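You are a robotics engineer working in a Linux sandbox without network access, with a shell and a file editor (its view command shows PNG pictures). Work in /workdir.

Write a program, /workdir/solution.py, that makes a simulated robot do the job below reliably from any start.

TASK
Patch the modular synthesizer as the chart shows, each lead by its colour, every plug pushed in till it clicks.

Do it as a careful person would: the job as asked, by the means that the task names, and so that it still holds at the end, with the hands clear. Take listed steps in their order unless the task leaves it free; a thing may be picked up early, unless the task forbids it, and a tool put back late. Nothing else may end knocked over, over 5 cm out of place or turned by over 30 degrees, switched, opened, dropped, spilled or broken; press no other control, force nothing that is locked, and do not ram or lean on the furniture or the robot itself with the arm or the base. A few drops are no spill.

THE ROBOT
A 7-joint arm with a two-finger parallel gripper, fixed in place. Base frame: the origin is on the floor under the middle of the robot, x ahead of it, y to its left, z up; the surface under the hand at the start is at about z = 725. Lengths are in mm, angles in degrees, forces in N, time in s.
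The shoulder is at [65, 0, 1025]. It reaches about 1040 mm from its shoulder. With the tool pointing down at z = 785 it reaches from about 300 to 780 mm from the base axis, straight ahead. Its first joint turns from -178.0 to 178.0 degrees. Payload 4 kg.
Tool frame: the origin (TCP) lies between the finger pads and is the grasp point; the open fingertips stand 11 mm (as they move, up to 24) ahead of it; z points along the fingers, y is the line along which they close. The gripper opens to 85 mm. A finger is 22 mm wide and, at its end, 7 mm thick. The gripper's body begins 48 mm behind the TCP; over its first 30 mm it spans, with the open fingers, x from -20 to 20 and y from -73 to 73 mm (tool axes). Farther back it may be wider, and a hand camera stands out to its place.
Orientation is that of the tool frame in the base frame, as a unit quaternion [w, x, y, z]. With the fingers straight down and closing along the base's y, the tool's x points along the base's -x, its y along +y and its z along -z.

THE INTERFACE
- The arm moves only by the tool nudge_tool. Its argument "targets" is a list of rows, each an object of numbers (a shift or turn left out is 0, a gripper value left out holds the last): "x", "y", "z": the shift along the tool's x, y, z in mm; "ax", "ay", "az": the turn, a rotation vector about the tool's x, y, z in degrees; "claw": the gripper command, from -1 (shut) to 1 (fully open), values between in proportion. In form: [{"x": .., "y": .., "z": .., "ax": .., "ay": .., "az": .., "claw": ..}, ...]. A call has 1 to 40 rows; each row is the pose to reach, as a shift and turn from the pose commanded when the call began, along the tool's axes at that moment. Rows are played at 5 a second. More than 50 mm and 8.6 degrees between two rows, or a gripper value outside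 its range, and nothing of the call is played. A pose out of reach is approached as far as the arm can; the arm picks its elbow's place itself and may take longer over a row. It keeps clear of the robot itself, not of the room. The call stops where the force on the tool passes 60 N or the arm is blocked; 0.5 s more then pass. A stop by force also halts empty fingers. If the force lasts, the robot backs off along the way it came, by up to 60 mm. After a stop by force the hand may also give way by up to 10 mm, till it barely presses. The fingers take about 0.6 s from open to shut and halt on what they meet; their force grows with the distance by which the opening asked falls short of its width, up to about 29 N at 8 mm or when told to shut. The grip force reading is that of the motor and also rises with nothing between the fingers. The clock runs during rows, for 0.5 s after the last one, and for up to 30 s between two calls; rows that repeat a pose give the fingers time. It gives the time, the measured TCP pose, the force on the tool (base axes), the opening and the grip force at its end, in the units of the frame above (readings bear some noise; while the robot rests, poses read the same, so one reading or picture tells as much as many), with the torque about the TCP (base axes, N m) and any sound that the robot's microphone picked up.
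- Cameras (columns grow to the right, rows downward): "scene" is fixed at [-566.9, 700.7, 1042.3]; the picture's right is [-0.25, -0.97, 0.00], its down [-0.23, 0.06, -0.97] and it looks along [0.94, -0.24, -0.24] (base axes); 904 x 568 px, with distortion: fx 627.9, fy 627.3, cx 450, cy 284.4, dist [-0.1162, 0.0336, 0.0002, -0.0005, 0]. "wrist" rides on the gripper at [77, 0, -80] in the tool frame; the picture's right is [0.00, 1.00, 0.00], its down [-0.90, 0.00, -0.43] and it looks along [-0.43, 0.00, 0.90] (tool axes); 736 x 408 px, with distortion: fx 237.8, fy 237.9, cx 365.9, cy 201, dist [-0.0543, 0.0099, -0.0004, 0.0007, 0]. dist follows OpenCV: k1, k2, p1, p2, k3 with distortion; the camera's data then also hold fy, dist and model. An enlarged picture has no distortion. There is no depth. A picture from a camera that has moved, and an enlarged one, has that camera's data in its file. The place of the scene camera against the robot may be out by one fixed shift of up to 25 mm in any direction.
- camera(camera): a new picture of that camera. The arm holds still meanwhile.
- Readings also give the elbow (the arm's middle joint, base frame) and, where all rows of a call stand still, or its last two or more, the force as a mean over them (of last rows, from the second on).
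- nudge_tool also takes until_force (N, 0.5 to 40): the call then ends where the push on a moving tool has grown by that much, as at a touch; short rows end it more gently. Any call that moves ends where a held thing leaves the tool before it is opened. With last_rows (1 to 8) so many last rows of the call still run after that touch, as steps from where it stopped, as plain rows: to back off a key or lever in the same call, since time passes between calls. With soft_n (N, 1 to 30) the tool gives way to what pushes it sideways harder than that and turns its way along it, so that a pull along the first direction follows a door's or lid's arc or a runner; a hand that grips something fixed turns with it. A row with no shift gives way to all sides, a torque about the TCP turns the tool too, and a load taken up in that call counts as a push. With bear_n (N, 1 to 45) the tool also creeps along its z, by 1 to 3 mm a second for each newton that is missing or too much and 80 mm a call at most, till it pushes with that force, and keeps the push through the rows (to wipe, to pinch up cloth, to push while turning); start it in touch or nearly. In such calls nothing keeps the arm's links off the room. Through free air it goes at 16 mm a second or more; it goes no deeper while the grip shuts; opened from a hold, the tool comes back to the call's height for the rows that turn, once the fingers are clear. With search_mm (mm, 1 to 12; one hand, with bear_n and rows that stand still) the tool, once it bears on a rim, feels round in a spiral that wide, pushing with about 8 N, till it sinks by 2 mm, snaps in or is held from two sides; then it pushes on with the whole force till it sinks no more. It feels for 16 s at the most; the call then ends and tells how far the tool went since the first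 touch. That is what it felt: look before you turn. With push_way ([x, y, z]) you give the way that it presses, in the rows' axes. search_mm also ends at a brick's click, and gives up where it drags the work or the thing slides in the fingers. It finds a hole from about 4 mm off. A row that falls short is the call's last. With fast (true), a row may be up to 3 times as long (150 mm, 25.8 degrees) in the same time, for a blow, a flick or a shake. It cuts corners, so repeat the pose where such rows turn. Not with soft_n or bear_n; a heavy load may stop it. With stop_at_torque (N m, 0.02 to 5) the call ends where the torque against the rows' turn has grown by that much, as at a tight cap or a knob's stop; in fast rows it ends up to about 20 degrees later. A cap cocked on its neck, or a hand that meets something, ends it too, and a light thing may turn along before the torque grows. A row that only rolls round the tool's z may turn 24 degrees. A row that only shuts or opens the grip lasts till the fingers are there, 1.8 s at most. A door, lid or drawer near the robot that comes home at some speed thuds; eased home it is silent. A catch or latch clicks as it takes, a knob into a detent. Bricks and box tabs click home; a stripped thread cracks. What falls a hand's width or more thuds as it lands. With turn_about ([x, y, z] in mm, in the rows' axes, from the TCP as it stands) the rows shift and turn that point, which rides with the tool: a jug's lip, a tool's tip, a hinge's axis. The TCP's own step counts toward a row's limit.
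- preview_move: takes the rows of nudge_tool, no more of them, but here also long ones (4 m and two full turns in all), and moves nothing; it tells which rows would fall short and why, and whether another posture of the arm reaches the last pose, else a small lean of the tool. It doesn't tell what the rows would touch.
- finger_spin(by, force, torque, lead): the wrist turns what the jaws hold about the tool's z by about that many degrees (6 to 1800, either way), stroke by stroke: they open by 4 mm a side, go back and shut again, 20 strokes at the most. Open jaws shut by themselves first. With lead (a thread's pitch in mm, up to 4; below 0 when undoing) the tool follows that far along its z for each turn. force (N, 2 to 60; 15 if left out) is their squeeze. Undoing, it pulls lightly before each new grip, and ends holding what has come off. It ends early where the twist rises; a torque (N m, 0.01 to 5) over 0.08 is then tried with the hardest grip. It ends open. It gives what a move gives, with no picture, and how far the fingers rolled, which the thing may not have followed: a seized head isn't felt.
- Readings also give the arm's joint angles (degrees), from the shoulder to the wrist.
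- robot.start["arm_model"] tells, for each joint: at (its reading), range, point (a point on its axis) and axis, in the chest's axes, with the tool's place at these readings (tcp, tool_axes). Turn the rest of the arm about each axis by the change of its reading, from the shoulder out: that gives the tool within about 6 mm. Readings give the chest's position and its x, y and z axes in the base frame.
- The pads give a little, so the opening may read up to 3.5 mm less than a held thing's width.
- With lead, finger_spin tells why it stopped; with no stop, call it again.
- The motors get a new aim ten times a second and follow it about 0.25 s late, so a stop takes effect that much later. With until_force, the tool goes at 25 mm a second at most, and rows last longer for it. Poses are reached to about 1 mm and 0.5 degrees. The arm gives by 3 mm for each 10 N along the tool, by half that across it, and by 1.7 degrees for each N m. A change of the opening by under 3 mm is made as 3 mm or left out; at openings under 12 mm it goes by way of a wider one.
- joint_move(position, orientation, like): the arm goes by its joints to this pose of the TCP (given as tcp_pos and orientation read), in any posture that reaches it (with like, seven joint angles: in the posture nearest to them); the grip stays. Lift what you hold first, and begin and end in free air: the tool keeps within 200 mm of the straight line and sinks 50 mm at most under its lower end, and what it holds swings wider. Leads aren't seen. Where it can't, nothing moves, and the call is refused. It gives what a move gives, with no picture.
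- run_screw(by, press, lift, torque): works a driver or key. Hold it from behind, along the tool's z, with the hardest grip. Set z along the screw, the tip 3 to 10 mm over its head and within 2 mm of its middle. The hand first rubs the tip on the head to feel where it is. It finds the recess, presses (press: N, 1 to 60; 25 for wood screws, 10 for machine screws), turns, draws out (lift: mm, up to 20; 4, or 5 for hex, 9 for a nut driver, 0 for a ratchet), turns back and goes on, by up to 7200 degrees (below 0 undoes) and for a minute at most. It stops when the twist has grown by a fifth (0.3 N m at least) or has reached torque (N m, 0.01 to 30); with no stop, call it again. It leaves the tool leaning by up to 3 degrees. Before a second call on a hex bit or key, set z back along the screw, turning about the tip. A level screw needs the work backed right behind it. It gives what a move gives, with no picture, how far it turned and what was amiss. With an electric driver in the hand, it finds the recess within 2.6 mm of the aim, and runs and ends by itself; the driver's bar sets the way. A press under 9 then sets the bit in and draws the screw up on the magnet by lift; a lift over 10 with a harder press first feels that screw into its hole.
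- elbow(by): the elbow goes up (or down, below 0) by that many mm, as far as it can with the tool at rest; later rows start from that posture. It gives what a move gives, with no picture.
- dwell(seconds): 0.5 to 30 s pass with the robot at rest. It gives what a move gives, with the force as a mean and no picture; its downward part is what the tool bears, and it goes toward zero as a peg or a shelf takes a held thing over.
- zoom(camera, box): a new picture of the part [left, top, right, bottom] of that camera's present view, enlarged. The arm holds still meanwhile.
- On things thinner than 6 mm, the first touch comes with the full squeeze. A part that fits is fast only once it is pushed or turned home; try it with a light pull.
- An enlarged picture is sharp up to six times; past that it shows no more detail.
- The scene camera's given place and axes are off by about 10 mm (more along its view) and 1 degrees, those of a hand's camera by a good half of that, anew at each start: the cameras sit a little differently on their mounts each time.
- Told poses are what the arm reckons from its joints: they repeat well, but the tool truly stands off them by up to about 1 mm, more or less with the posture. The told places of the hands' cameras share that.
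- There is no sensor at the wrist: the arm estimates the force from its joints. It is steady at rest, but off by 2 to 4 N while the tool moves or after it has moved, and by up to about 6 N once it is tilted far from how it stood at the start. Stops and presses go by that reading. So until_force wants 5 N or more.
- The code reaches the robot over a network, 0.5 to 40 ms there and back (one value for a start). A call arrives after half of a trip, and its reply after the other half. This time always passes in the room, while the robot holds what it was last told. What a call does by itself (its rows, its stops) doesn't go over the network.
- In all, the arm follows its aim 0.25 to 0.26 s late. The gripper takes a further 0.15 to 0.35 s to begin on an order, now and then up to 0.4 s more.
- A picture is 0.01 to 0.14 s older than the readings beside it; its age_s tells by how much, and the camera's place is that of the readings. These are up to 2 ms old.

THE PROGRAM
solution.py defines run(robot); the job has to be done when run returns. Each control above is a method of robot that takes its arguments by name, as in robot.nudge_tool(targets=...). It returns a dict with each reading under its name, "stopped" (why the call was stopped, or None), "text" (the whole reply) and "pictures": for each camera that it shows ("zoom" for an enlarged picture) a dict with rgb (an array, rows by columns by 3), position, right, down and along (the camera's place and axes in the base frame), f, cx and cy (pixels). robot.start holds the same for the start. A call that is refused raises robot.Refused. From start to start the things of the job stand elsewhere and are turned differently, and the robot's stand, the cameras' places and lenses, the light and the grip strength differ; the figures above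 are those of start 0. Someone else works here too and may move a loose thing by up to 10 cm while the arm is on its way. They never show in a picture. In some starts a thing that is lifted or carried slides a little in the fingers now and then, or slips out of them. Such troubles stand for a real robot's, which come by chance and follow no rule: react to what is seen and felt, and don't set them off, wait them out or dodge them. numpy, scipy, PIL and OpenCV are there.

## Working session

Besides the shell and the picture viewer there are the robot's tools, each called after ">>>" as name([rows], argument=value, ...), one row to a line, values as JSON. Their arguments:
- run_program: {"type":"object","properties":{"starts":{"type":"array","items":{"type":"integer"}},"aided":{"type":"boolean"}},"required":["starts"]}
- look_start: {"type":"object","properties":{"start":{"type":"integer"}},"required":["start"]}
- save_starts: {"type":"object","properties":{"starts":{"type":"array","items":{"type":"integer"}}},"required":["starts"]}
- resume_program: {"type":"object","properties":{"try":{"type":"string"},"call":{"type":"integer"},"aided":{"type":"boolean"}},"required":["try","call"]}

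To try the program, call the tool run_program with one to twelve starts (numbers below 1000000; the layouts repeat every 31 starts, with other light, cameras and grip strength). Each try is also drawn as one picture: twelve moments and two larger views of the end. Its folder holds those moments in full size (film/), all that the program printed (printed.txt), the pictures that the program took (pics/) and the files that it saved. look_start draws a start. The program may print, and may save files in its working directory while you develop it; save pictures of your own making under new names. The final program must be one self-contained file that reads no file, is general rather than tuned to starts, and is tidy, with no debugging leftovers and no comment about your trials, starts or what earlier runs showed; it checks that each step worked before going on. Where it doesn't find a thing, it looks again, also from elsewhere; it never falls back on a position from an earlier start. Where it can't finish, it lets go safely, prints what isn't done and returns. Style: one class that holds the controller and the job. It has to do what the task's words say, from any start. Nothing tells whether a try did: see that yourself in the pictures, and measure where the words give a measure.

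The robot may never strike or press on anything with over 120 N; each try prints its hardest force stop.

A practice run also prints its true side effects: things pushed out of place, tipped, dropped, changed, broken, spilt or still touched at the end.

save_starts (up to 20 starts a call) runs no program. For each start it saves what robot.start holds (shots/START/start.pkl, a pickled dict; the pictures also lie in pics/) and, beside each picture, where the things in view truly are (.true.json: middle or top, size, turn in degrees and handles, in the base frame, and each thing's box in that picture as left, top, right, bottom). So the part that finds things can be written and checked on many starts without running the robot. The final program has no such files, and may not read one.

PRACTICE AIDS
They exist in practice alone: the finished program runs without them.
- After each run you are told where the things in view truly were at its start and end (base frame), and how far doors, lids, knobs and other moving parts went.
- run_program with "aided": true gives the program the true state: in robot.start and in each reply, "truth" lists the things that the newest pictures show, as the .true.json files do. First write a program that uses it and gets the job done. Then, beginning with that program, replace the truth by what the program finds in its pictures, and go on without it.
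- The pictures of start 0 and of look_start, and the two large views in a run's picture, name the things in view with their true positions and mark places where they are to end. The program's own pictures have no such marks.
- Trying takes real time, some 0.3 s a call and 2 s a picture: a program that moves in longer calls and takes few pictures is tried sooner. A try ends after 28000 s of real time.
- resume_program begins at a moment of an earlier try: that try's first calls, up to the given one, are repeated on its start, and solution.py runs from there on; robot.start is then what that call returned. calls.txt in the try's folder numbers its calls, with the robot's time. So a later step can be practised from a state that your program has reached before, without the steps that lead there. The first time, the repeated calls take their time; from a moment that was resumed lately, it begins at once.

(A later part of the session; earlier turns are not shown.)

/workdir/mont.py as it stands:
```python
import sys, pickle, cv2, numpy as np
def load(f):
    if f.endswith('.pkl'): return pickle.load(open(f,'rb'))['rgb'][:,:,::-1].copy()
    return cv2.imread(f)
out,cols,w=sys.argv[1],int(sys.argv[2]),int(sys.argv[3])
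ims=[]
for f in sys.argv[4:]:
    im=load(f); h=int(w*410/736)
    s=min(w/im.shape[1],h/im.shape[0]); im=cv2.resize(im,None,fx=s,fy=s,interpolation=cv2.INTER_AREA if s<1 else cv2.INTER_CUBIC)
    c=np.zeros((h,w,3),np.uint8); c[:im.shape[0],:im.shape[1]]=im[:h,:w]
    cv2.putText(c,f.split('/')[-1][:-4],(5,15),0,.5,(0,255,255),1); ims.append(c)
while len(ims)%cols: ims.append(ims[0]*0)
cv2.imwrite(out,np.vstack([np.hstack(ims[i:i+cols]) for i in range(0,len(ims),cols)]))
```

```bash
cd /workdir && grep -n "^OPEN" core_v5.py; python t32.py '019_*'; python t32.py '016_*'; python t32.py '022_*' 0 | cut -c1-150; cd runs; python ../mont.py ../m.jpg 4 400 022_start48/d/05{0,1,2,3,4,5}*_{straddle,held}*.jpg 022_start50/d/10[7-9]*_{straddle,held}*.jpg 022_start55/d/10[3-5]*_{straddle,held}*.jpg 022_start56/d/05[4-9]*_{straddle,held}*.jpg 2>&1 | tail -1
```

```text
50:OPEN, CAGE, HOLDING = 22., 15.5, 12.
False Counter({('carry', 12): 29, ('=====', None): 9, ('REGRIP', 12): 3, ('REGRIP', 3): 3})
True Counter({('carry', 12): 21, ('=====', None): 20, ('REGRIP', 12): 15, ('=====', 0): 10, ('REGRIP', 6): 4, ('=====', 3): 2, ('REGRIP', 3): 2, ('=====', 12): 1, (None, 12): 1, ('=====', 6): 1})
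False Counter({('carry', 12): 36, ('REGRIP', 12): 13, ('=====', None): 10, ('=====', 0): 4, ('=====', 12): 3, ('REGRIP', 3): 1, ('REGRIP', 6): 1})
True Counter({('carry', 12): 28, ('REGRIP', 12): 27, ('=====', 0): 15, ('=====', None): 7, ('=====', 12): 6, ('REGRIP', 3): 2, ('=====', 3): 1, (None, 0): 1})
False Counter({('carry', 12): 38, ('=====', None): 8, ('REGRIP', 12): 4, ('=====', 6): 2, ('carry', 6): 2, ('=====', 0): 2, ('=====', 12): 1})
True Counter({('carry', 12): 25, ('REGRIP', 12): 24, ('=====', 12): 4, ('=====', None): 3, ('=====', 0): 2, ('=====', 3): 2, (None, 0): 1, ('carry', 6
45 303 pur 290,25  mv 123 sh 6.4 ===== st 0.33 9.2 -4.1 10.3 
46 886 ora 192,-100  mv 53 sh 12.5 REGRIP st 0.23 2.6 -1.9 4.8  0.16 tip [12.1 0.5 45.7] angle 39.94 0.50 
46 908 ora 223,75  mv 52 sh 12.5 REGRIP st 0.30 3.1 -1.8 6.8  0.56 tip [9.5 -7.7 54.5] angle 27.74 -12.45 
46 1179 yel -288,100  mv 132 sh None ===== st None None 
47 952 blu -226,52  mv 121 sh None ===== st None None 
49 555 yel -289,51  mv 123 sh 6.6 ===== st 0.27 13.8 -1.1 8.6 
50 1461 yel -224,75  mv 125 sh 12.4 REGRIP st 0.34 5.2 3.9 8.7  0.78 tip [10.8 9.5 52.1] angle 30.21 15.51 
50 1475 yel -224,0  mv 114 sh 7.2 carry st 0.28 5.2 -1.1 -0.0 
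51 399 whi -319,-50  mv 24 sh 12.0 REGRIP st 0.28 -3.4 0.5 -4.7  0.63 tip [7.5 0.5 42.7] angle 34.97 0.18 
51 943 yel -320,-51  mv 4 sh 0.0 ===== st 0.11 0.2 -1.0 4.1 
51 983 yel -320,-100  mv 5 sh 0.0 ===== st 0.13 3.1 1.0 5.1 
52 374 gre 192,-98  mv 67 sh None ===== st None None 
52 631 yel -224,0  mv 126 sh 6.4 carry st 0.34 6.4 2.0 -2.3 
52 729 blu -257,-23  mv 119 sh None ===== st None None 
52 765 blu -258,-73  mv 108 sh None ===== st None None 
54 1042 blu -321,-50  mv 20 sh None ===== st None None 
54 1320 yel -256,51  mv 168 sh None ===== st None None 
55 176 ora 192,-99  mv 65 sh 14.8 ===== st 0.76 0.5 0.1 1.5 
56 1381 yel -258,76  mv 148 sh None ===== st None None 
AttributeError: 'NoneType' object has no attribute 'shape'
```

```bash
cd /workdir/runs; f(){ ls $1/d/*.jpg | awk -F/ -v a=$2 -v b=$3 '{n=substr($3,1,4)+0} n>=a && n<=b' | grep "straddle\|held"; }; python ../mont.py ../m.jpg 4 400 $(f 022_start48 507 555) $(f 022_start50 1078 1102) $(f 022_start55 1029 1060) $(f 022_start56 544 596) $(f 022_start51 943 950) $(f 022_start51 983 990); for x in "022_start52 374" "022_start52 729" "022_start47 952" "022_start54 1042" "022_start54 1320" "022_start45 462"; do set -- $x; awk -v a=$2 '$1>=a-3 && $1<=a+6' $1/log.txt | grep -v "went\|elbow" | cut -c1-200 | head -7; echo; done
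```

```text
373    move ended stopped in row 11: the force on the tool changed by as much as was asked; the commanded po 0.00 [0.9 -1.7 2.4] [26 40 4 111 -6 29 117]
373 laid True [192.5 -98.2 14.9] [0.9 -1.7 2.4]
374 REGRIP (None [192.5 -98.3 6.0] [-1.00 0.04 0.00])
377    move ended stopped in row 5: the force on the tool changed by as much as was asked; the commanded pos 0.00 [1.1 -0.1 2.9] [4 47 -11 100 -14 45 134]
377 skimmed 40 [-8.2 1.6 13.9] [1.1 -0.1 2.9]

728    move ended stopped in row 11: the force on the tool changed by as much as was asked; the commanded po 0.00 [-0.6 -2.5 2.9] [88 51 16 86 -18 46 -79]
728 laid True [-256.9 -22.4 17.4] [-0.6 -2.5 2.9]
729 REGRIP (None [-256.7 -22.7 6.0] [0.89 0.46 0.00])
732    move ended stopped in row 8: the force on the tool changed by as much as was asked; the commanded pos 0.00 [2.0 -2.4 4.5] [115 63 38 76 -3 57 -106]
732 skimmed 35 [4.4 2.8 14.1] [2.0 -2.4 4.5]

951    move ended stopped in row 11: the force on the tool changed by as much as was asked; the commanded po 0.00 [-1.50 -0.60 1.50] [82 60 13 63 -14 58 -68]
951 laid True [-226.2 51.9 16.8] [-1.50 -0.60 1.50]
952 REGRIP (None [-226.1 52.0 6.0] [0.81 0.58 0.00])
955 skimmed 30 [-6.2 -0.1 10.7] [-4.0 0.3 14.9]

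1041 laid True [-320.7 -49.6 13.0] [0.1 1.8 0.5]
1042 REGRIP (None [-320.7 -49.5 6.0] [-0.95 -0.32 0.00])
1045    move ended stopped in row 9: the force on the tool changed by as much as was asked; the commanded pos 0.00 [-1.7 -4.5 8.5] [16 64 -31 67 7 46 71]
1045 skimmed 40 [-5.3 0.8 13.2] [-1.7 -4.5 8.5]

1319 laid True [-256.8 51.4 13.4] [-0.9 -0.1 8.1]
1320 REGRIP (None [-256.4 51.4 6.0] [0.49 0.87 0.00])
1323    move ended stopped in row 7: the force on the tool changed by as much as was asked; the commanded pos 0.00 [-0.30 0.90 0.70] [49 64 23 59 -7 53 -66]
1323 skimmed 30 [4.2 10.4 7.8] [-0.30 0.90 0.70]

461 laid True [223.3 25.1 15.4] [0.70 -0.70 0.40]
462 REGRIP (None [223.3 25.4 6.0] [-0.59 0.81 0.00])
468 ===== purple ((3 2)) 716.90
```

View /workdir/m.jpg

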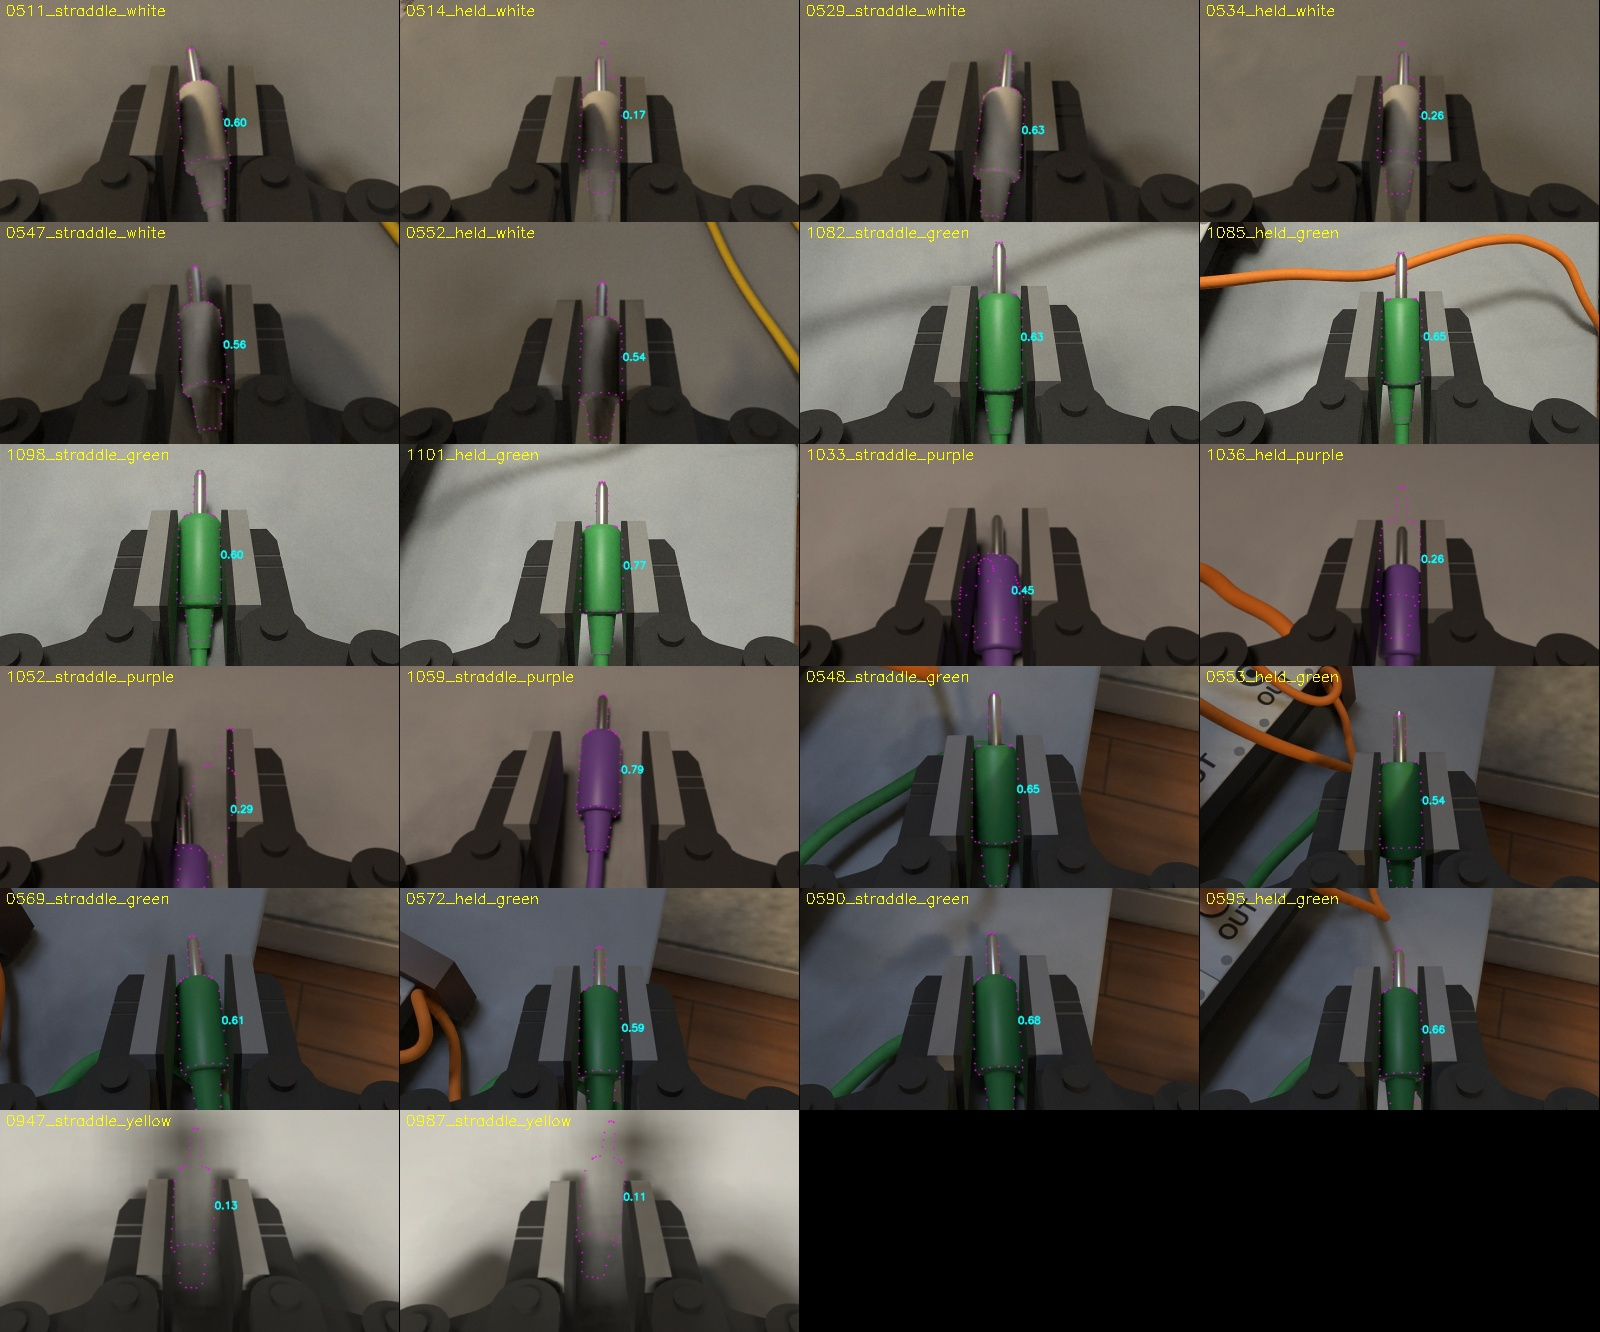

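```bash
cd /workdir && python - <<'P'
import re
for run,a,b in (('022_start50',356,372),('022_start50',700,735),('022_start50',860,892),('022_start50',1015,1052),('022_start56',1545,1600)):
    for l in open(f'runs/{run}/log.txt'):
        w=l.split()
        if w and w[0].isdigit() and a<=int(w[0])<=b and w[1] in('CABLE','plan','at','pinched','HAUL','HELD','hover','no'):
            if w[1]=='CABLE':
                g=re.findall(r'\[([^\[\]]*)\]',l); print(w[0],'CABLE',''.join(str(min(9,max(0,int(float(x)*10)))) for x in g[0].split()),' '.join('(%s)'%','.join('%.0f'%float(x) for x in s.split()) for s in g[1:]))
            else: print(l[:130].rstrip())
P
cd runs; f(){ ls $1/d/*.jpg | awk -F/ -v a=$2 -v b=$3 '{n=substr($3,1,4)+0} n>=a && n<=b' | grep "cable\|slit\|scene"; }; python ../mont.py ../m.jpg 4 400 $(f 022_start50 356 360) $(f 022_start50 700 735) $(f 022_start50 860 885) $(f 022_start50 1015 1052) $(f 022_start56 1545 1600)
```

```text
356 CABLE 6666557677765566666676674067755456666664654 (75,-47,73) (84,-60,87) (105,-72,87) (126,-83,82) (143,-91,68) (159,-98,54) (176,-99,37) (186,-104,17) (186,-122,2) (176,-142,6) (168,-163,14) (165,-186,11) (161,-210,10) (154,-233,9) (133,-239,1)
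362 plan -65.20 65 [-80 43 -9 108 16 38 132] None
365 at grasp [-0.06 0.82 0.01] [0.1 0.9 1.7]
366 pinched 0.00 320
717 CABLE 6666656777677766676766777056676666665666664 (75,-47,73) (84,-60,87) (106,-71,86) (127,-79,80) (142,-85,63) (160,-93,51) (178,-92,34) (194,-95,19) (199,-113,4) (189,-134,4) (179,-155,9) (171,-177,10) (162,-199,10) (156,-222,8) (148,-244,1)
719 plan -45.54 65 [-78 64 0 56 -12 81 -59] None
722 at grasp [0.07 0.25 -0.14] [-1.7 1.7 2.1]
723 pinched 2.90 160
724 HAUL 61.19 [196.9 -90.6 32.2] [132.7 -165.8 56.3] [344.3 -152.3 6.0]
881 CABLE 6566766666666666666666566566666566666655442 (26,24,101) (22,11,119) (14,-11,120) (3,-32,118) (-7,-53,115) (-20,-73,111) (-37,-90,106) (-57,-100,98) (-70,-91,83) (-59,-77,67) (-40,-68,55) (-18,-64,47) (3,-61,36) (24,-60,26) (47,-60,20)
883 plan -89.22 65 [-46 46 0 89 6 52 -73] None
886 at grasp [0.4 0.6 2.0] [1.1 0.9 6.0]
887 pinched 0.00 272
1034 CABLE 5767666666666666666666566655401200006000000 (27,27,101) (21,10,115) (12,-8,104) (3,-26,91) (-6,-45,80) (-17,-63,68) (-32,-79,59) (-51,-88,48) (-62,-78,32) (-51,-62,23) (-27,-60,23) (-3,-61,28) (20,-62,28) (44,-62,26) (68,-64,26)
1038 plan -42.28 115 [-10 56 0 105 63 63 29] None
1041 at grasp [0.13 0.18 -0.50] [2.4 1.7 1.3]
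1042 pinched 2.90 160
1043 HAUL 176.07 [-54.3 -88.5 56.4] [99.8 -80.5 83.6] [-82.7 -188.3 6.0]
1561 CABLE 6460000000120000000201037211466676015430000 (74,28,101) (77,8,111) (84,-15,109) (99,-32,101) (114,-46,90) (130,-60,79) (141,-72,61) (147,-82,41) (146,-95,20) (134,-112,10) (120,-132,8) (106,-149,2) (83,-152,2) (60,-152,10) (39,-149,21)
1565 plan 466.40 115 [47 37 0 124 1 23 75] None
1568 at grasp [0.7 1.7 1.7] [1.5 0.2 3.8]
1569 pinched 0.00 304
```

View /workdir/m.jpg

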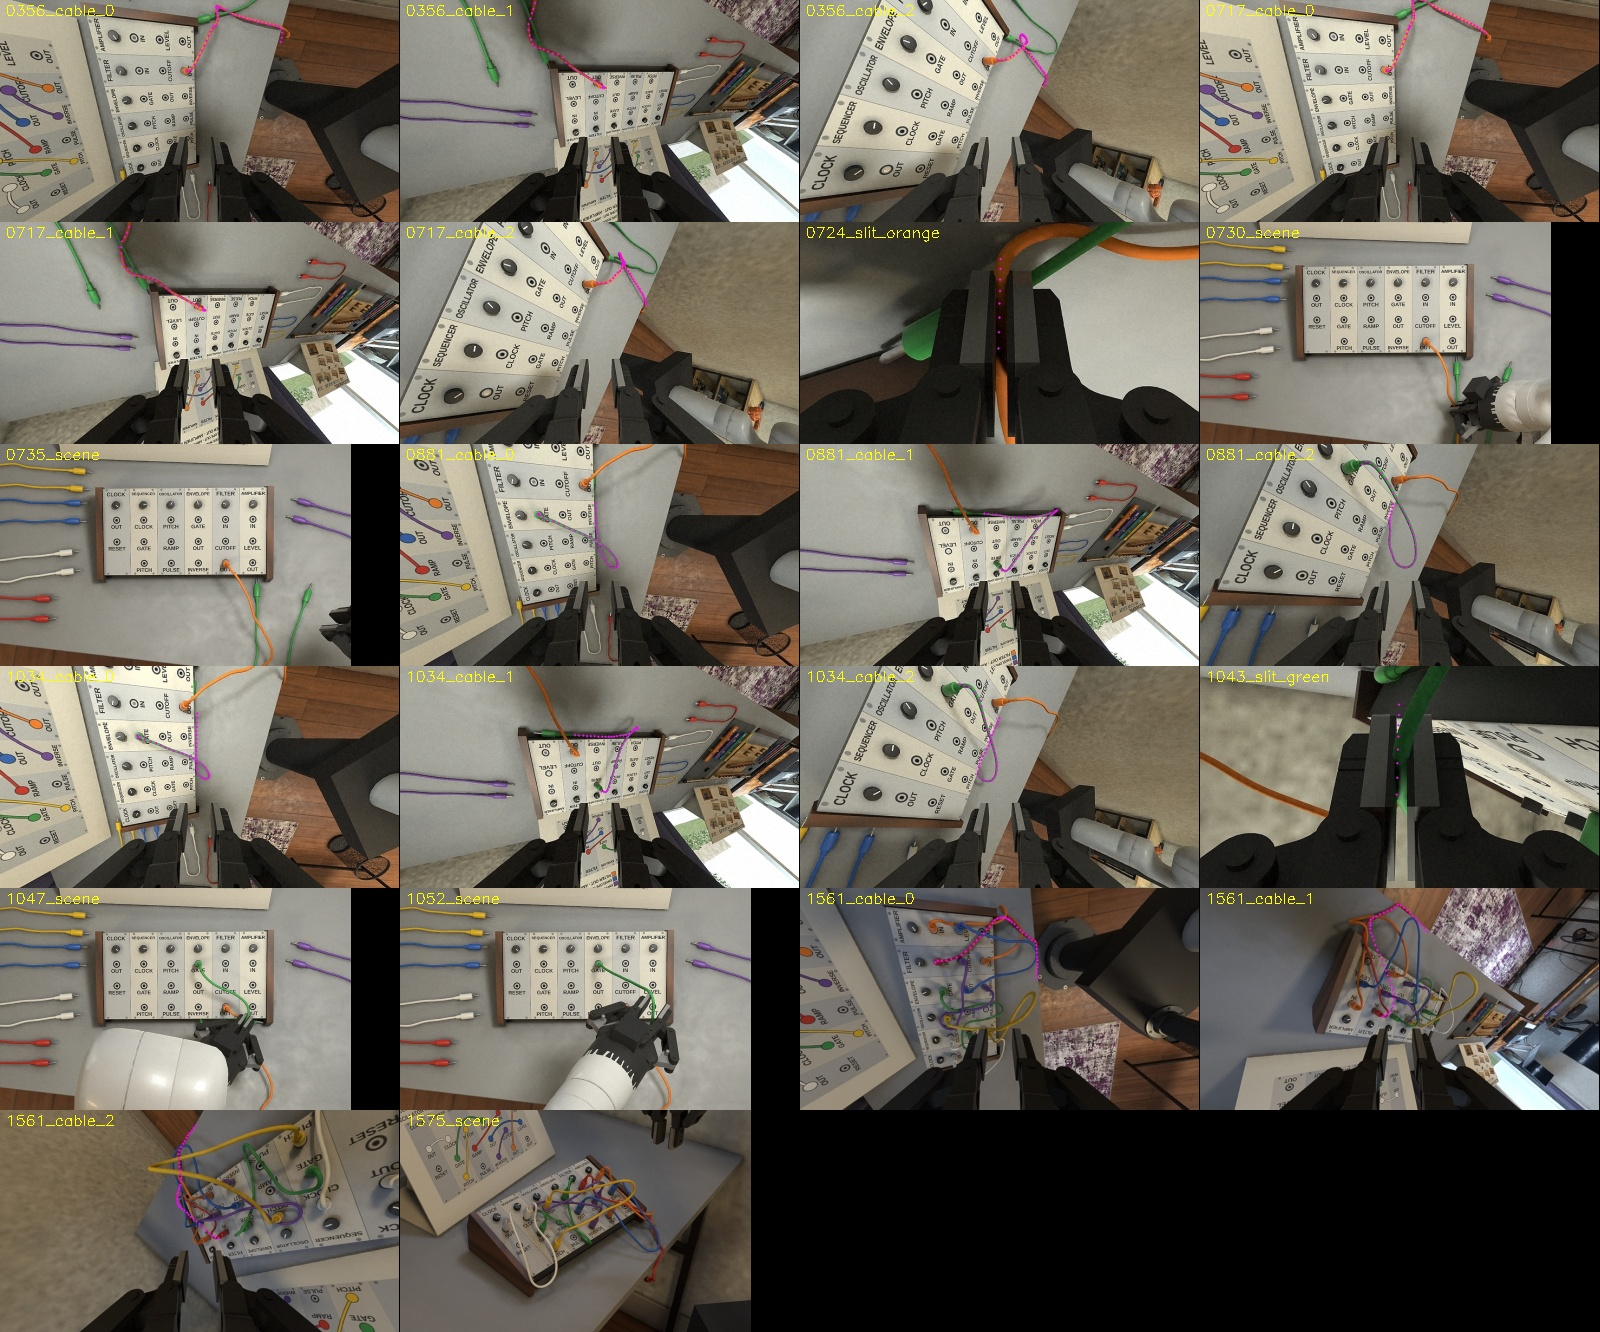

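```bash
cd /workdir && cp core.py core_v6.py && wc -l core.py && sed -n 1,480p core.py
```

```text
2134 core.py
"""Patches a modular synthesizer as its chart shows. Lengths are in mm, forces in N."""
import numpy as np
import cv2
from scipy.optimize import least_squares
from scipy.spatial.transform import Rotation

UP = np.array([0., 0., 1.])

# The arm: its joints' axes when it stands upright, the elbow's swings that plans allow, and the top of the mast by it.
JOINT_AXES = np.array([(0, 0, 1), (0, 1, 0), (0, 0, -1), (0, 1, 0), (0, 0, -1), (0, 1, 0), (0, 0, -1)], float)
SWIVELS = np.radians(np.arange(-24, 25, 6.))
MAST_TOP = np.array([-35., 152., 1200.])

# The synthesizer. Its axes: u to the right, v to the back, and up (on the panel: out of the panel).
SLOPE = np.radians(20)
PANEL_OVER_TABLE = 56.
TABLE_HEIGHT = 725.
JACKS = {(c, r): np.array([50 * (c - 2.5), 40. * (1 - r), 0.])
         for c in range(6) for r in range(3) if (c, r) != (0, 2)}
KNOBS = np.array([[50 * (c - 2.5), 68., 6.] for c in range(6)])

# Where the panel is measured from: toward u and v for each unit up, the hand's side, and the distance.
SIGHTINGS = ((0, -.3, 1, 260), (.6, -.2, 1, 220), (0, -.7, 1, 220), (0, -.3, -1, 260), (-.6, -.2, -1, 220),
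             (0, 0, -1, 300), (.3, -.6, -1, 240), (-.3, -.5, 1, 280))

# The chart draws the same jacks on a board that leans behind the synthesizer.
CHART_SPOTS = np.array([(55. * (c - 2.5), 72 + 43. * (2 - r), 0.) for c, r in JACKS])
CHART_SIZE = 212., 305.

# A plug, measured from the middle of its barrel toward its tip. Rims are (place, radius).
TIP = 26.
SEATED, DETENT = 14., 7.5
BARREL = np.array([(12, 4.5), (10, 6), (-11, 6), (-12, 5.2)])
PIN = np.array([(TIP, 0.8), (TIP - 2, 1.75)])
SIDE, FRONT, REAR, METAL, POINT, INNER = range(6)
PART_WEIGHTS = np.array([0.7, 1., 1., 1., 1.4, 0.8])
FLANKS = ([(t, 6, SIDE) for t in (-9.5, -6, -2.5, 1, 3.5, 6, 8.5)] + [(t, 1.75, METAL) for t in (17, 19.5, 22)]
          + [(t, 4 + 0.12 * (t + 12), REAR) for t in (-15.5, -18, -20.5)])
CURVES = ((BARREL, (-50, -35, -20, -10, 10, 20, 35, 50), FRONT), (BARREL, (120, 138, -120, -138), REAR),
          (PIN, (-60, -30, 0, 30, 60), POINT))
STEPS = (-11.5, 5.7, (-45, -22, 0, 22, 45)), (-22, 2.8, (-30, 0, 30))
HUES = {'red': (3, 11), 'orange': (24, 10), 'yellow': (47, 13), 'green': (130, 32), 'blue': (219, 20),
        'purple': (268, 27)}

# What it costs to take a plug at these angles from behind: the steeper, the lower the hand leans over the panel.
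STEEPNESS = {30: 0, 35: 4, 40: 14, 45: 28}
# Angles of grasps that only serve to lay a plug down anew; below 0 the hand camera is on the cable's side.
FROM_ABOVE = 45, 60, 75, 90, 105, 120, -60, -75, -105
# Openings of the fingers.
OPEN, CAGE, HOLDING = 22., 12.8, 12.
# A cable's length, how far a plug is carried from its plugged twin, and how high no plugged cable hangs on the hand.
CABLE, TETHER, CLEAR_HEIGHT = 400., 300., 265.
# The robot's time after which no new attempt is begun.
TIME_LIMIT = 4500.


def unit(v):
    v = np.asarray(v, float)
    return v / np.maximum(np.linalg.norm(v, axis=-1, keepdims=True), 1e-9)


def norm(v):
    return np.linalg.norm(v, axis=-1)


def between(a, b):
    return np.degrees(np.arccos(np.clip(np.sum(unit(a) * unit(b), -1), -1, 1)))


def turn(vector):
    return Rotation.from_rotvec(vector).as_matrix()


def rotvec(matrix):
    return Rotation.from_matrix(matrix).as_rotvec()


def about_z(angle):
    c, s, o = np.cos(angle), np.sin(angle), np.zeros_like(angle)
    return np.stack([c, -s, o, s, c, o, o, o, o + 1], -1).reshape(np.shape(angle) + (3, 3))


def about_y(angle):
    c, s, o = np.cos(angle), np.sin(angle), np.zeros_like(angle)
    return np.stack([c, o, s, o, o + 1, o, -s, o, c], -1).reshape(np.shape(angle) + (3, 3))


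def frame(z, x):
    """Axes with this z, and x as near as can be to the given one."""
    z, x = np.broadcast_arrays(unit(z), x)
    x = unit(x - z * np.sum(x * z, -1, keepdims=True))
    return np.stack([x, np.cross(z, x), z], -1)


def level_axes(yaw):
    back = np.array([np.cos(yaw), np.sin(yaw), 0.])
    return np.column_stack([np.cross(back, UP), back, UP])


def panel_axes(yaw):
    return level_axes(yaw) @ turn([SLOPE, 0, 0])


def project(view, points):
    v = (points - view['eye']) @ view['axes']
    depth = np.maximum(v[..., 2], 1)
    x, y = v[..., 0] / depth, v[..., 1] / depth
    if 'dist' in view:
        k1, k2, p1, p2, k3 = view['dist']
        r = np.minimum(x * x + y * y, 6)
        s = 1 + r * (k1 + r * (k2 + r * k3))
        x, y = (x * s + 2 * p1 * x * y + p2 * (r + 2 * x * x),
                y * s + p1 * (r + 2 * y * y) + 2 * p2 * x * y)
    return np.stack([view['cx'] + view['f'] * x, view['cy'] + view.get('fy', view['f']) * y], -1)


def rays(view, pixels):
    """The lines of sight through pixels, each as long as a unit of depth."""
    matrix = np.array([[view['f'], 0, view['cx']], [0, view.get('fy', view['f']), view['cy']], [0, 0, 1.]])
    flat = cv2.undistortPoints(np.array(pixels, float).reshape(-1, 1, 2), matrix,
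                               np.array(view.get('dist', np.zeros(5)), float))[:, 0]
    return np.column_stack([flat, np.ones(len(flat))]) @ view['axes'].T


def sample(image, view, points, outside=0.):
    uv = project(view, points).astype(np.float32)
    shape = uv.shape[:-1]
    count = int(np.prod(shape))
    width = min(count, 1024)
    flat = np.resize(uv.reshape(-1, 2), (-(-count // width), width, 2))
    values = cv2.remap(image, flat, None, cv2.INTER_LINEAR, borderValue=(outside,) * 4)
    return values.reshape((-1,) + image.shape[2:])[:count].reshape(shape + image.shape[2:])


def sheet(origin, a, b, along_a, along_b):
    return origin + along_a[None, :, None] * a + along_b[:, None, None] * b


def disc(size):
    return cv2.getStructuringElement(cv2.MORPH_ELLIPSE, (size, size))


def summit(values, k):
    """Where the values, which are highest at index k, have their top."""
    a, b, c = values[k - 1:k + 2]
    return k + np.clip(0.5 * (a - c) / (a - 2 * b + c - 1e-9), -1, 1)


def fingertip(opening):
    """How far the fingertips stand ahead of the TCP."""
    return 24 - 57 * (1 - np.sqrt(1 - ((opening / 2 - 6.2) / 57) ** 2))


def hand_boxes(opening):
    """The hand as boxes in the tool's axes: [box, low or high corner, axis]."""
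    h, t = opening / 2, fingertip(opening)
    paired = [((-11, h, t - 38), (11, h + 7, t)), ((-8, h + 7, t - 45), (8, h + 14, t - 16))]
    return np.array(paired + [((a[0], -b[1], a[2]), (b[0], -a[1], b[2])) for a, b in paired] + [
        ((-20, -h - 33, t - 65), (20, h + 33, t - 42)), ((-20, -h - 48, t - 80), (20, h + 48, t - 65)),
        ((-20, -70, -100), (20, 70, t - 80)), ((-36, -40, -160), (36, 40, -92)), ((-36, -36, -335), (36, 36, -160)),
        ((20, -15, -110), (94, 15, -79)), ((-53, -18, -115), (-29, 18, -80)), ((32, -48, -157), (75, 48, -135))], float)


def hand_points(opening):
    """Points along the edges of the hand's boxes."""
    points = []
    for low, high in hand_boxes(opening):
        step = 12 + 0.2 * max(-high[2], 0)
        ticks = [np.linspace(a, b, 1 + int(np.ceil((b - a) / step))) for a, b in zip(low, high)]
        grid = np.stack(np.meshgrid(*ticks), -1).reshape(-1, 3)
        points.append(grid[(np.isclose(grid, low) | np.isclose(grid, high)).sum(1) >= 2])
    return np.vstack(points)


def box_distance(offsets):
    """Distance from a convex solid, given the distances from its faces along the last axis."""
    return norm(np.maximum(offsets, 0)) + np.minimum(offsets.max(-1), 0)


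class Patcher:
    def __init__(self, robot):
        self.robot = robot
        self.reading = robot.start
        self.aim = self.pose()
        self.opening = robot.start['opening']
        model = robot.start['arm_model']
        points = np.array(model['point']) @ np.array(robot.start['chest axes']) + robot.start['chest position']
        self.joint_range = np.array(model['range'])
        self.shoulder = np.r_[points[0, :2], points[1, 2]]
        self.links = norm(np.diff([points[1], points[3], points[5], self.aim[0]], axis=0))
        self.flange = np.eye(3)
        self.flange = self.tool_axes(np.array(model['at'])).T @ self.aim[1]
        self.mount_error = np.zeros(6)
        wrist = self.make_view(robot.start['pictures']['wrist'])
        self.lens = {k: wrist[k] for k in ('f', 'fy', 'cx', 'cy', 'dist') if k in wrist}
        self.size = np.array(wrist['rgb'].shape[1::-1], float)
        p, r = self.aim
        self.told_mount = r.T @ (wrist['eye'] - p), r.T @ wrist['axes']
        self.origin = self.yaw = self.face = None
        self.chart = np.array([0., 150., 0., np.radians(63)])
        self.patch = {}
        self.plugged = {}
        self.unclicked, self.pushed_again = set(), []
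        self.loose = {}
        self.overview = self.tether = None
        self.tried, self.misses = [], 0
        self.trail, self.snags, self.slack = [], 0, TETHER
        self.clicked = self.popped = self.shaken = self.among_cables = False

    def note(self, *words):  #dev
        pass  #dev

    def show(self, name, view, plugs=(), marks=(), dots=()):  #dev
        pass  #dev

    # ---- The arm

    def ask(self, control, **arguments):
        """Calls a control of the robot, and notes a plug's click or its popping out."""
        reply = getattr(self.robot, control)(**arguments)
        heard = str(reply.get('heard'))
        if heard != 'None': self.note('HEARD', heard)
        self.clicked |= 'snap' in heard or 'click' in heard
        self.popped |= 'pop' in heard
        return reply

    def command(self, control, **arguments):
        """Calls a control that moves the robot, and keeps its readings."""
        self.reading = self.ask(control, **arguments)
        if self.reading['stopped']:
            self.aim = self.pose()

    def pose(self):
        w, x, y, z = self.reading['orientation']
        return np.array(self.reading['tcp_pos'], float), Rotation.from_quat([x, y, z, w]).as_matrix()

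    def joints(self):
        return np.array(self.reading['joint angles'], float)

    def force(self):
        return np.array(self.reading['wrist_force'], float)

    def tool_axes(self, q):
        q = np.radians(q)
        return (about_z(q[..., 0]) @ about_y(q[..., 1]) @ about_z(-q[..., 2]) @ about_y(q[..., 3])
                @ about_z(-q[..., 4]) @ about_y(q[..., 5]) @ about_z(-q[..., 6]) @ self.flange)

    def skeleton(self, q):
        """A point on each joint's axis and then the TCP; the joints' axes; and the tool's axes."""
        points, axes, r = [self.shoulder], [], np.eye(3)
        for angle, axis, length in zip(np.radians(q), JOINT_AXES, np.insert(self.links, (0, 0, 1, 2), 0)):
            axes.append(r @ axis)
            r = r @ cv2.Rodrigues(angle * axis)[0]
            points.append(points[-1] + length * r[:, 2])
        return np.array(points), np.array(axes), r @ self.flange

    def arm_room(self, elbow, wrist, tcp):
        """How clear the forearm and the hand are of the wall, the mast and the arm's own foot."""
        def from_post(point, top):
            return np.hypot(norm((point - top)[..., :2]), np.maximum(point[..., 2] - top[2], 0))

        rooms = [self.wall_distance(elbow) - 80, self.wall_distance(wrist) - 57,
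                 from_post((wrist + 2 * tcp) / 3, self.shoulder) - 130]
        rooms += [from_post(point, MAST_TOP) - 85 for point in ((elbow + 2 * wrist) / 3, wrist, (wrist + tcp) / 2, tcp)]
        return np.min(np.broadcast_arrays(*rooms), 0)

    def droop(self, points):
        """How far the elbow of a skeleton stands under the highest place it could swing to."""
        line, out = unit(points[5] - points[0]), points[3] - points[0]
        out = out - line * (out @ line)
        return norm(out) * norm(line[:2]) - out[2]

    def postures(self, p, r):
        """For each pose, the joint angles of the postures that reach it, and how cramped each of them is."""
        a, b, c = self.links
        reach = (p - c * r[..., 2] - self.shoulder)[:, None]
        span, line = norm(reach), unit(reach)
        bend = np.arccos(np.clip((span ** 2 - a * a - b * b) / (2 * a * b), -1, 1))
        lift = np.arctan2(b * np.sin(bend), a + b * np.cos(bend))[..., None]
        high = unit(UP - line * line[..., 2:])
        out = np.cos(SWIVELS)[:, None] * high + np.sin(SWIVELS)[:, None] * np.cross(line, high)
        upper, hinge = np.cos(lift) * line + np.sin(lift) * out, np.cross(out, line)
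        q1, q2 = np.arctan2(upper[..., 1], upper[..., 0]), np.arccos(np.clip(upper[..., 2], -1, 1))
        behind = np.cos(q1 - np.arctan2(line[..., 1], line[..., 0])) < -0.3
        q1, q2 = np.where(behind, q1 - np.pi * np.sign(q1), q1), np.where(behind, -q2, q2)
        axes = about_z(q1) @ about_y(q2)
        q3 = np.arctan2(np.sum(hinge * axes[..., 0], -1), np.sum(hinge * axes[..., 1], -1))
        q4 = bend + 0 * q3
        rest = np.swapaxes(axes @ about_z(-q3) @ about_y(q4), -1, -2) @ (r @ self.flange.T)[:, None]
        q = np.degrees(np.concatenate([np.stack([
            q1, q2, q3, q4, -np.arctan2(side * rest[..., 1, 2], side * rest[..., 0, 2]),
            side * np.arccos(np.clip(rest[..., 2, 2], -1, 1)),
            -np.arctan2(side * rest[..., 2, 1], -side * rest[..., 2, 0])], -1) for side in (1, -1)], 1))
        room = (self.joint_room(q) * [1, 2, 1, 3, .6, 2, .7]).min(-1)
        clear = self.arm_room(self.shoulder + a * upper, self.shoulder + reach, p[:, None])
        room = np.minimum(room, np.tile(clear, 2) / 2)
        return q, np.where(room < 3, np.inf, np.maximum(30 - room, 0) + 0.05 * np.abs(q[..., [4, 6]]).sum(-1)
                           + 0.5 * np.abs(np.degrees(np.tile(SWIVELS, 2))))

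    def posture(self, p, r, near):
        """For each pose, the best posture to go to from the joint angles near, and its cost."""
        q, cost = self.postures(p, r)
        cost = cost + 0.08 * norm((q - near) * [1, 1, 1, 1, 1, 1, 0.7])
        best = cost.argmin(1)
        return q[np.arange(len(q)), best], cost.min(1)

    @staticmethod
    def rows(start, poses, step=40., swing=8.):
        """Poses along straight lines from start through the given ones."""
        out = []
        p0, r0 = start
        for p, r in poses:
            w = rotvec(r0.T @ r)
            n = int(np.ceil(max(1, norm(p - p0) / step, np.degrees(norm(w)) / swing) - 1e-6))
            out += [(p0 + (p - p0) * i / n, r0 @ turn(w * i / n)) for i in range(1, n + 1)]
            p0, r0 = p, r
        return out

    def joint_room(self, q):
        return np.minimum(q - self.joint_range[:, 0], self.joint_range[:, 1] - q)

    def step_toward(self, q, pose):
        """The shortest step of the joints toward a pose, the step that swings the elbow up, and the way still to go."""
        points, axes, tool = self.skeleton(q)
        jacobian = np.vstack([np.cross(axes, points[7] - points[:7]).T, 300 * axes.T])
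        error = np.r_[pose[0] - points[7], 300 * rotvec(pose[1] @ tool.T)]
        step = np.degrees(jacobian.T @ np.linalg.solve(jacobian @ jacobian.T + 25 * np.eye(6), error))
        free = np.linalg.svd(jacobian)[2][-1]
        swing = 7 * free * np.sign(free[1] * np.cross(axes[1], points[3] - points[0])[2])
        return step * min(1, 17 / (np.abs(step).max() + 1e-9)), swing, norm(error)

    def raised(self, q, sag):
        """The joint angles with the elbow swung up, if it hangs by more than sag, and how far it rises.

        It goes only as far as keeps the joints well off their limits.
        """
        points, _, tool = self.skeleton(q)
        higher, least = q, np.minimum(self.joint_room(q) - 2, [30, 10, 30, 3, 30, 12, 35])
        for _ in range(30 * (self.droop(points) > sag)):
            onward = higher + sum(self.step_toward(higher, (points[7], tool))[:2])
            if self.droop(self.skeleton(higher)[0]) < 8 or np.any(self.joint_room(onward) < least):
                break
            higher = onward
        rise = self.skeleton(higher)[0][3, 2] - points[3, 2]
        return (higher, rise) if rise > 15 else (q, 0)

    def rehearse(self, q, rows, raising=True):
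        """Plays rows on a model of the arm, which takes the shortest steps of its joints.

        Gives the last joint angles and the number of rows before the elbow wants raising; None if the arm can't follow.
        """
        pauses, lowest = [0], min(-25, q[1] - 1)
        least, margins = min(self.arm_room(*self.skeleton(q)[0][3::2]) - 5, 0), np.minimum(self.joint_room(q) - 1, 2)
        for k, pose in enumerate(rows):
            if raising and (k == 0 or pauses[-1] + 4 <= k < len(rows) - 2):
                q, rise = self.raised(q, 50 if k else 35)
                pauses += [k] * bool(k and rise)
            for _ in range(5):
                step, _, error = self.step_toward(q, pose)
                if error < 3:
                    break
                q = q + step
            if (error > 8 or q[1] < lowest or np.any(self.joint_room(q) < margins)
                    or self.arm_room(*self.skeleton(q)[0][3::2]) < least):
                return None
        return q, (pauses + [len(rows)])[1]

    def can_follow(self, q, start, path, raising=True):
        """The joint angles at the end of a path, or None if there is no path or the arm can't follow it."""
        rehearsal = path and self.rehearse(q, self.rows(start, path), raising)
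        return rehearsal[0] if rehearsal else None

    def relative(self, poses):
        """The poses as rows for the robot. Their turns run on steadily, also past half a turn."""
        (p0, r0), rows, swing = self.aim, [], np.zeros(3)
        for p, r in poses:
            w = rotvec(r0.T @ r)
            swing = min(w, w - 2 * np.pi * unit(w), key=lambda v: norm(v - swing))
            rows.append(dict(zip(('x', 'y', 'z', 'ax', 'ay', 'az'), map(float, np.r_[r0.T @ (p - p0), np.degrees(swing)]))))
        return rows

    def in_reach(self, poses):
        try:
            text = self.ask('preview_move', targets=self.relative(poses[::-1 - len(poses) // 40][::-1]))['text']
        except self.robot.Refused as refusal:
            self.note('preview refused', refusal)
            return False
        if 'fall short' in text: self.note('   preview', len(poses), text[:200])
        return 'fall short' not in text

    def move(self, *poses, step=40., swing=8., settle=0, **options):
        """Goes through the poses; tells whether the arm got to the last without being stopped."""
        path = self.rows(self.aim, poses, step, swing) + [poses[-1]] * settle
        for i in range(0, len(path), 21):
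            part = path[i:i + 21]
            targets, self.aim = self.relative(part), part[-1]
            self.command('nudge_tool', targets=targets, **options)
            if self.reading['stopped'] or self.off(self.aim) > 30:
                self.note('   move ended', str(self.reading['stopped'])[:90], self.off(self.aim), self.force(), self.joints())
                self.aim = self.pose()
                return False
        return True

    def glide(self, *poses, step=40.):
        """Goes through the poses: among plugged cables slowly, and not past a place where the hand is held back twice."""
        if not (self.among_cables and self.plugged):
            through = self.move(*poses, step=step, settle=1)
            self.shaken |= not through
            return through
        rows, k, stops = [self.aim] + self.rows(self.aim, poses, 10, 7.5), 0, []
        while not self.move(*rows[k + 1:], settle=1, until_force=8):
            stop = self.pose()
            snagged = len(stops) > 4 or any(self.off(before) < 18 for before in stops)
            stops.append(stop)
            k = max(k + int(np.argmin([self.off(row) for row in rows[k:]])) - 2, 0)
            self.note('HELD BACK', snagged, self.table_place(stop[0]), k, len(rows), self.reading['opening'], str(self.reading['stopped'])[:60])
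            self.move(rows[k], step=10, settle=1, until_force=14)
            if snagged:
                self.show('snag', self.picture())
                self.show('scene', None)
                self.trail += rows[:k + 1]
                self.snags, self.shaken = self.snags + 1, True
                if self.tether is not None and norm(stop[0] - self.tether) > norm(rows[k][0] - self.tether) + 5:
                    self.slack = min(self.slack, norm(rows[k][0] - self.tether))
                return False
        self.trail += rows
        return True

    def retrace(self):
        """Goes back the way that the hand came among the cables."""
        back, self.snags = self.trail[::-1], 0
        if back and (self.travel(back) or self.glide(back[-1])):
            self.trail = []

    def travel(self, path, step=40., swing=8.):
        """Follows a path, each leg checked beforehand, and raises the elbow between the legs.

        The legs are the shorter the nearer the elbow is to the wall, as the arm may swing it otherwise than its model.
        """
        rows = self.rows(self.aim, path, step, swing)
        while rows:
            self.raise_elbow()
            rehearsal = self.snags < 3 and (self.rehearse(self.joints(), rows) or self.rehearse(self.joints(), rows, False))
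            if not rehearsal:
                self.note('   rehearsal failed', len(rows), self.snags, self.joints())
                return False
            count = min(rehearsal[1], max(2, int(self.wall_distance(np.array(self.reading['elbow'])) / 35) - 1))
            leg, rows = rows[:count], rows[count:]
            if not (self.in_reach(leg) and self.glide(*leg)):
                return False
        self.aim = self.pose()
        return True

    def shift(self, by):
        return self.glide((self.aim[0] + by, self.aim[1]), step=18)

    def off(self, pose):
        p, r = self.pose()
        return norm(p - pose[0]) + 150 * norm(rotvec(r.T @ pose[1]))

    def fingers(self, opening):
        self.opening = max(opening, HOLDING)
        self.command('nudge_tool', targets=[{'claw': float(np.clip(opening / 42.5 - 1, -1, 1))}])
        return self.reading['opening']

    def raise_elbow(self):
        """Swings the elbow back up, if it has drifted to one side."""
        rise = self.raised(self.joints(), 35)[1]
        if rise:
            before, t, model = self.joints(), self.reading['t'], self.raised(self.joints(), 35)[0]  #dev
            try:
                self.command('elbow', by=float(rise))
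            except self.robot.Refused:
                pass
            self.note('elbow', rise, before, model, self.joints(), self.reading['t'] - t, self.off(self.aim))

    def jump(self, p, r, q):
        """Goes to a pose by the joints, which also unwinds the arm."""
        x, y, z, w = Rotation.from_matrix(r).as_quat()
        try:
```

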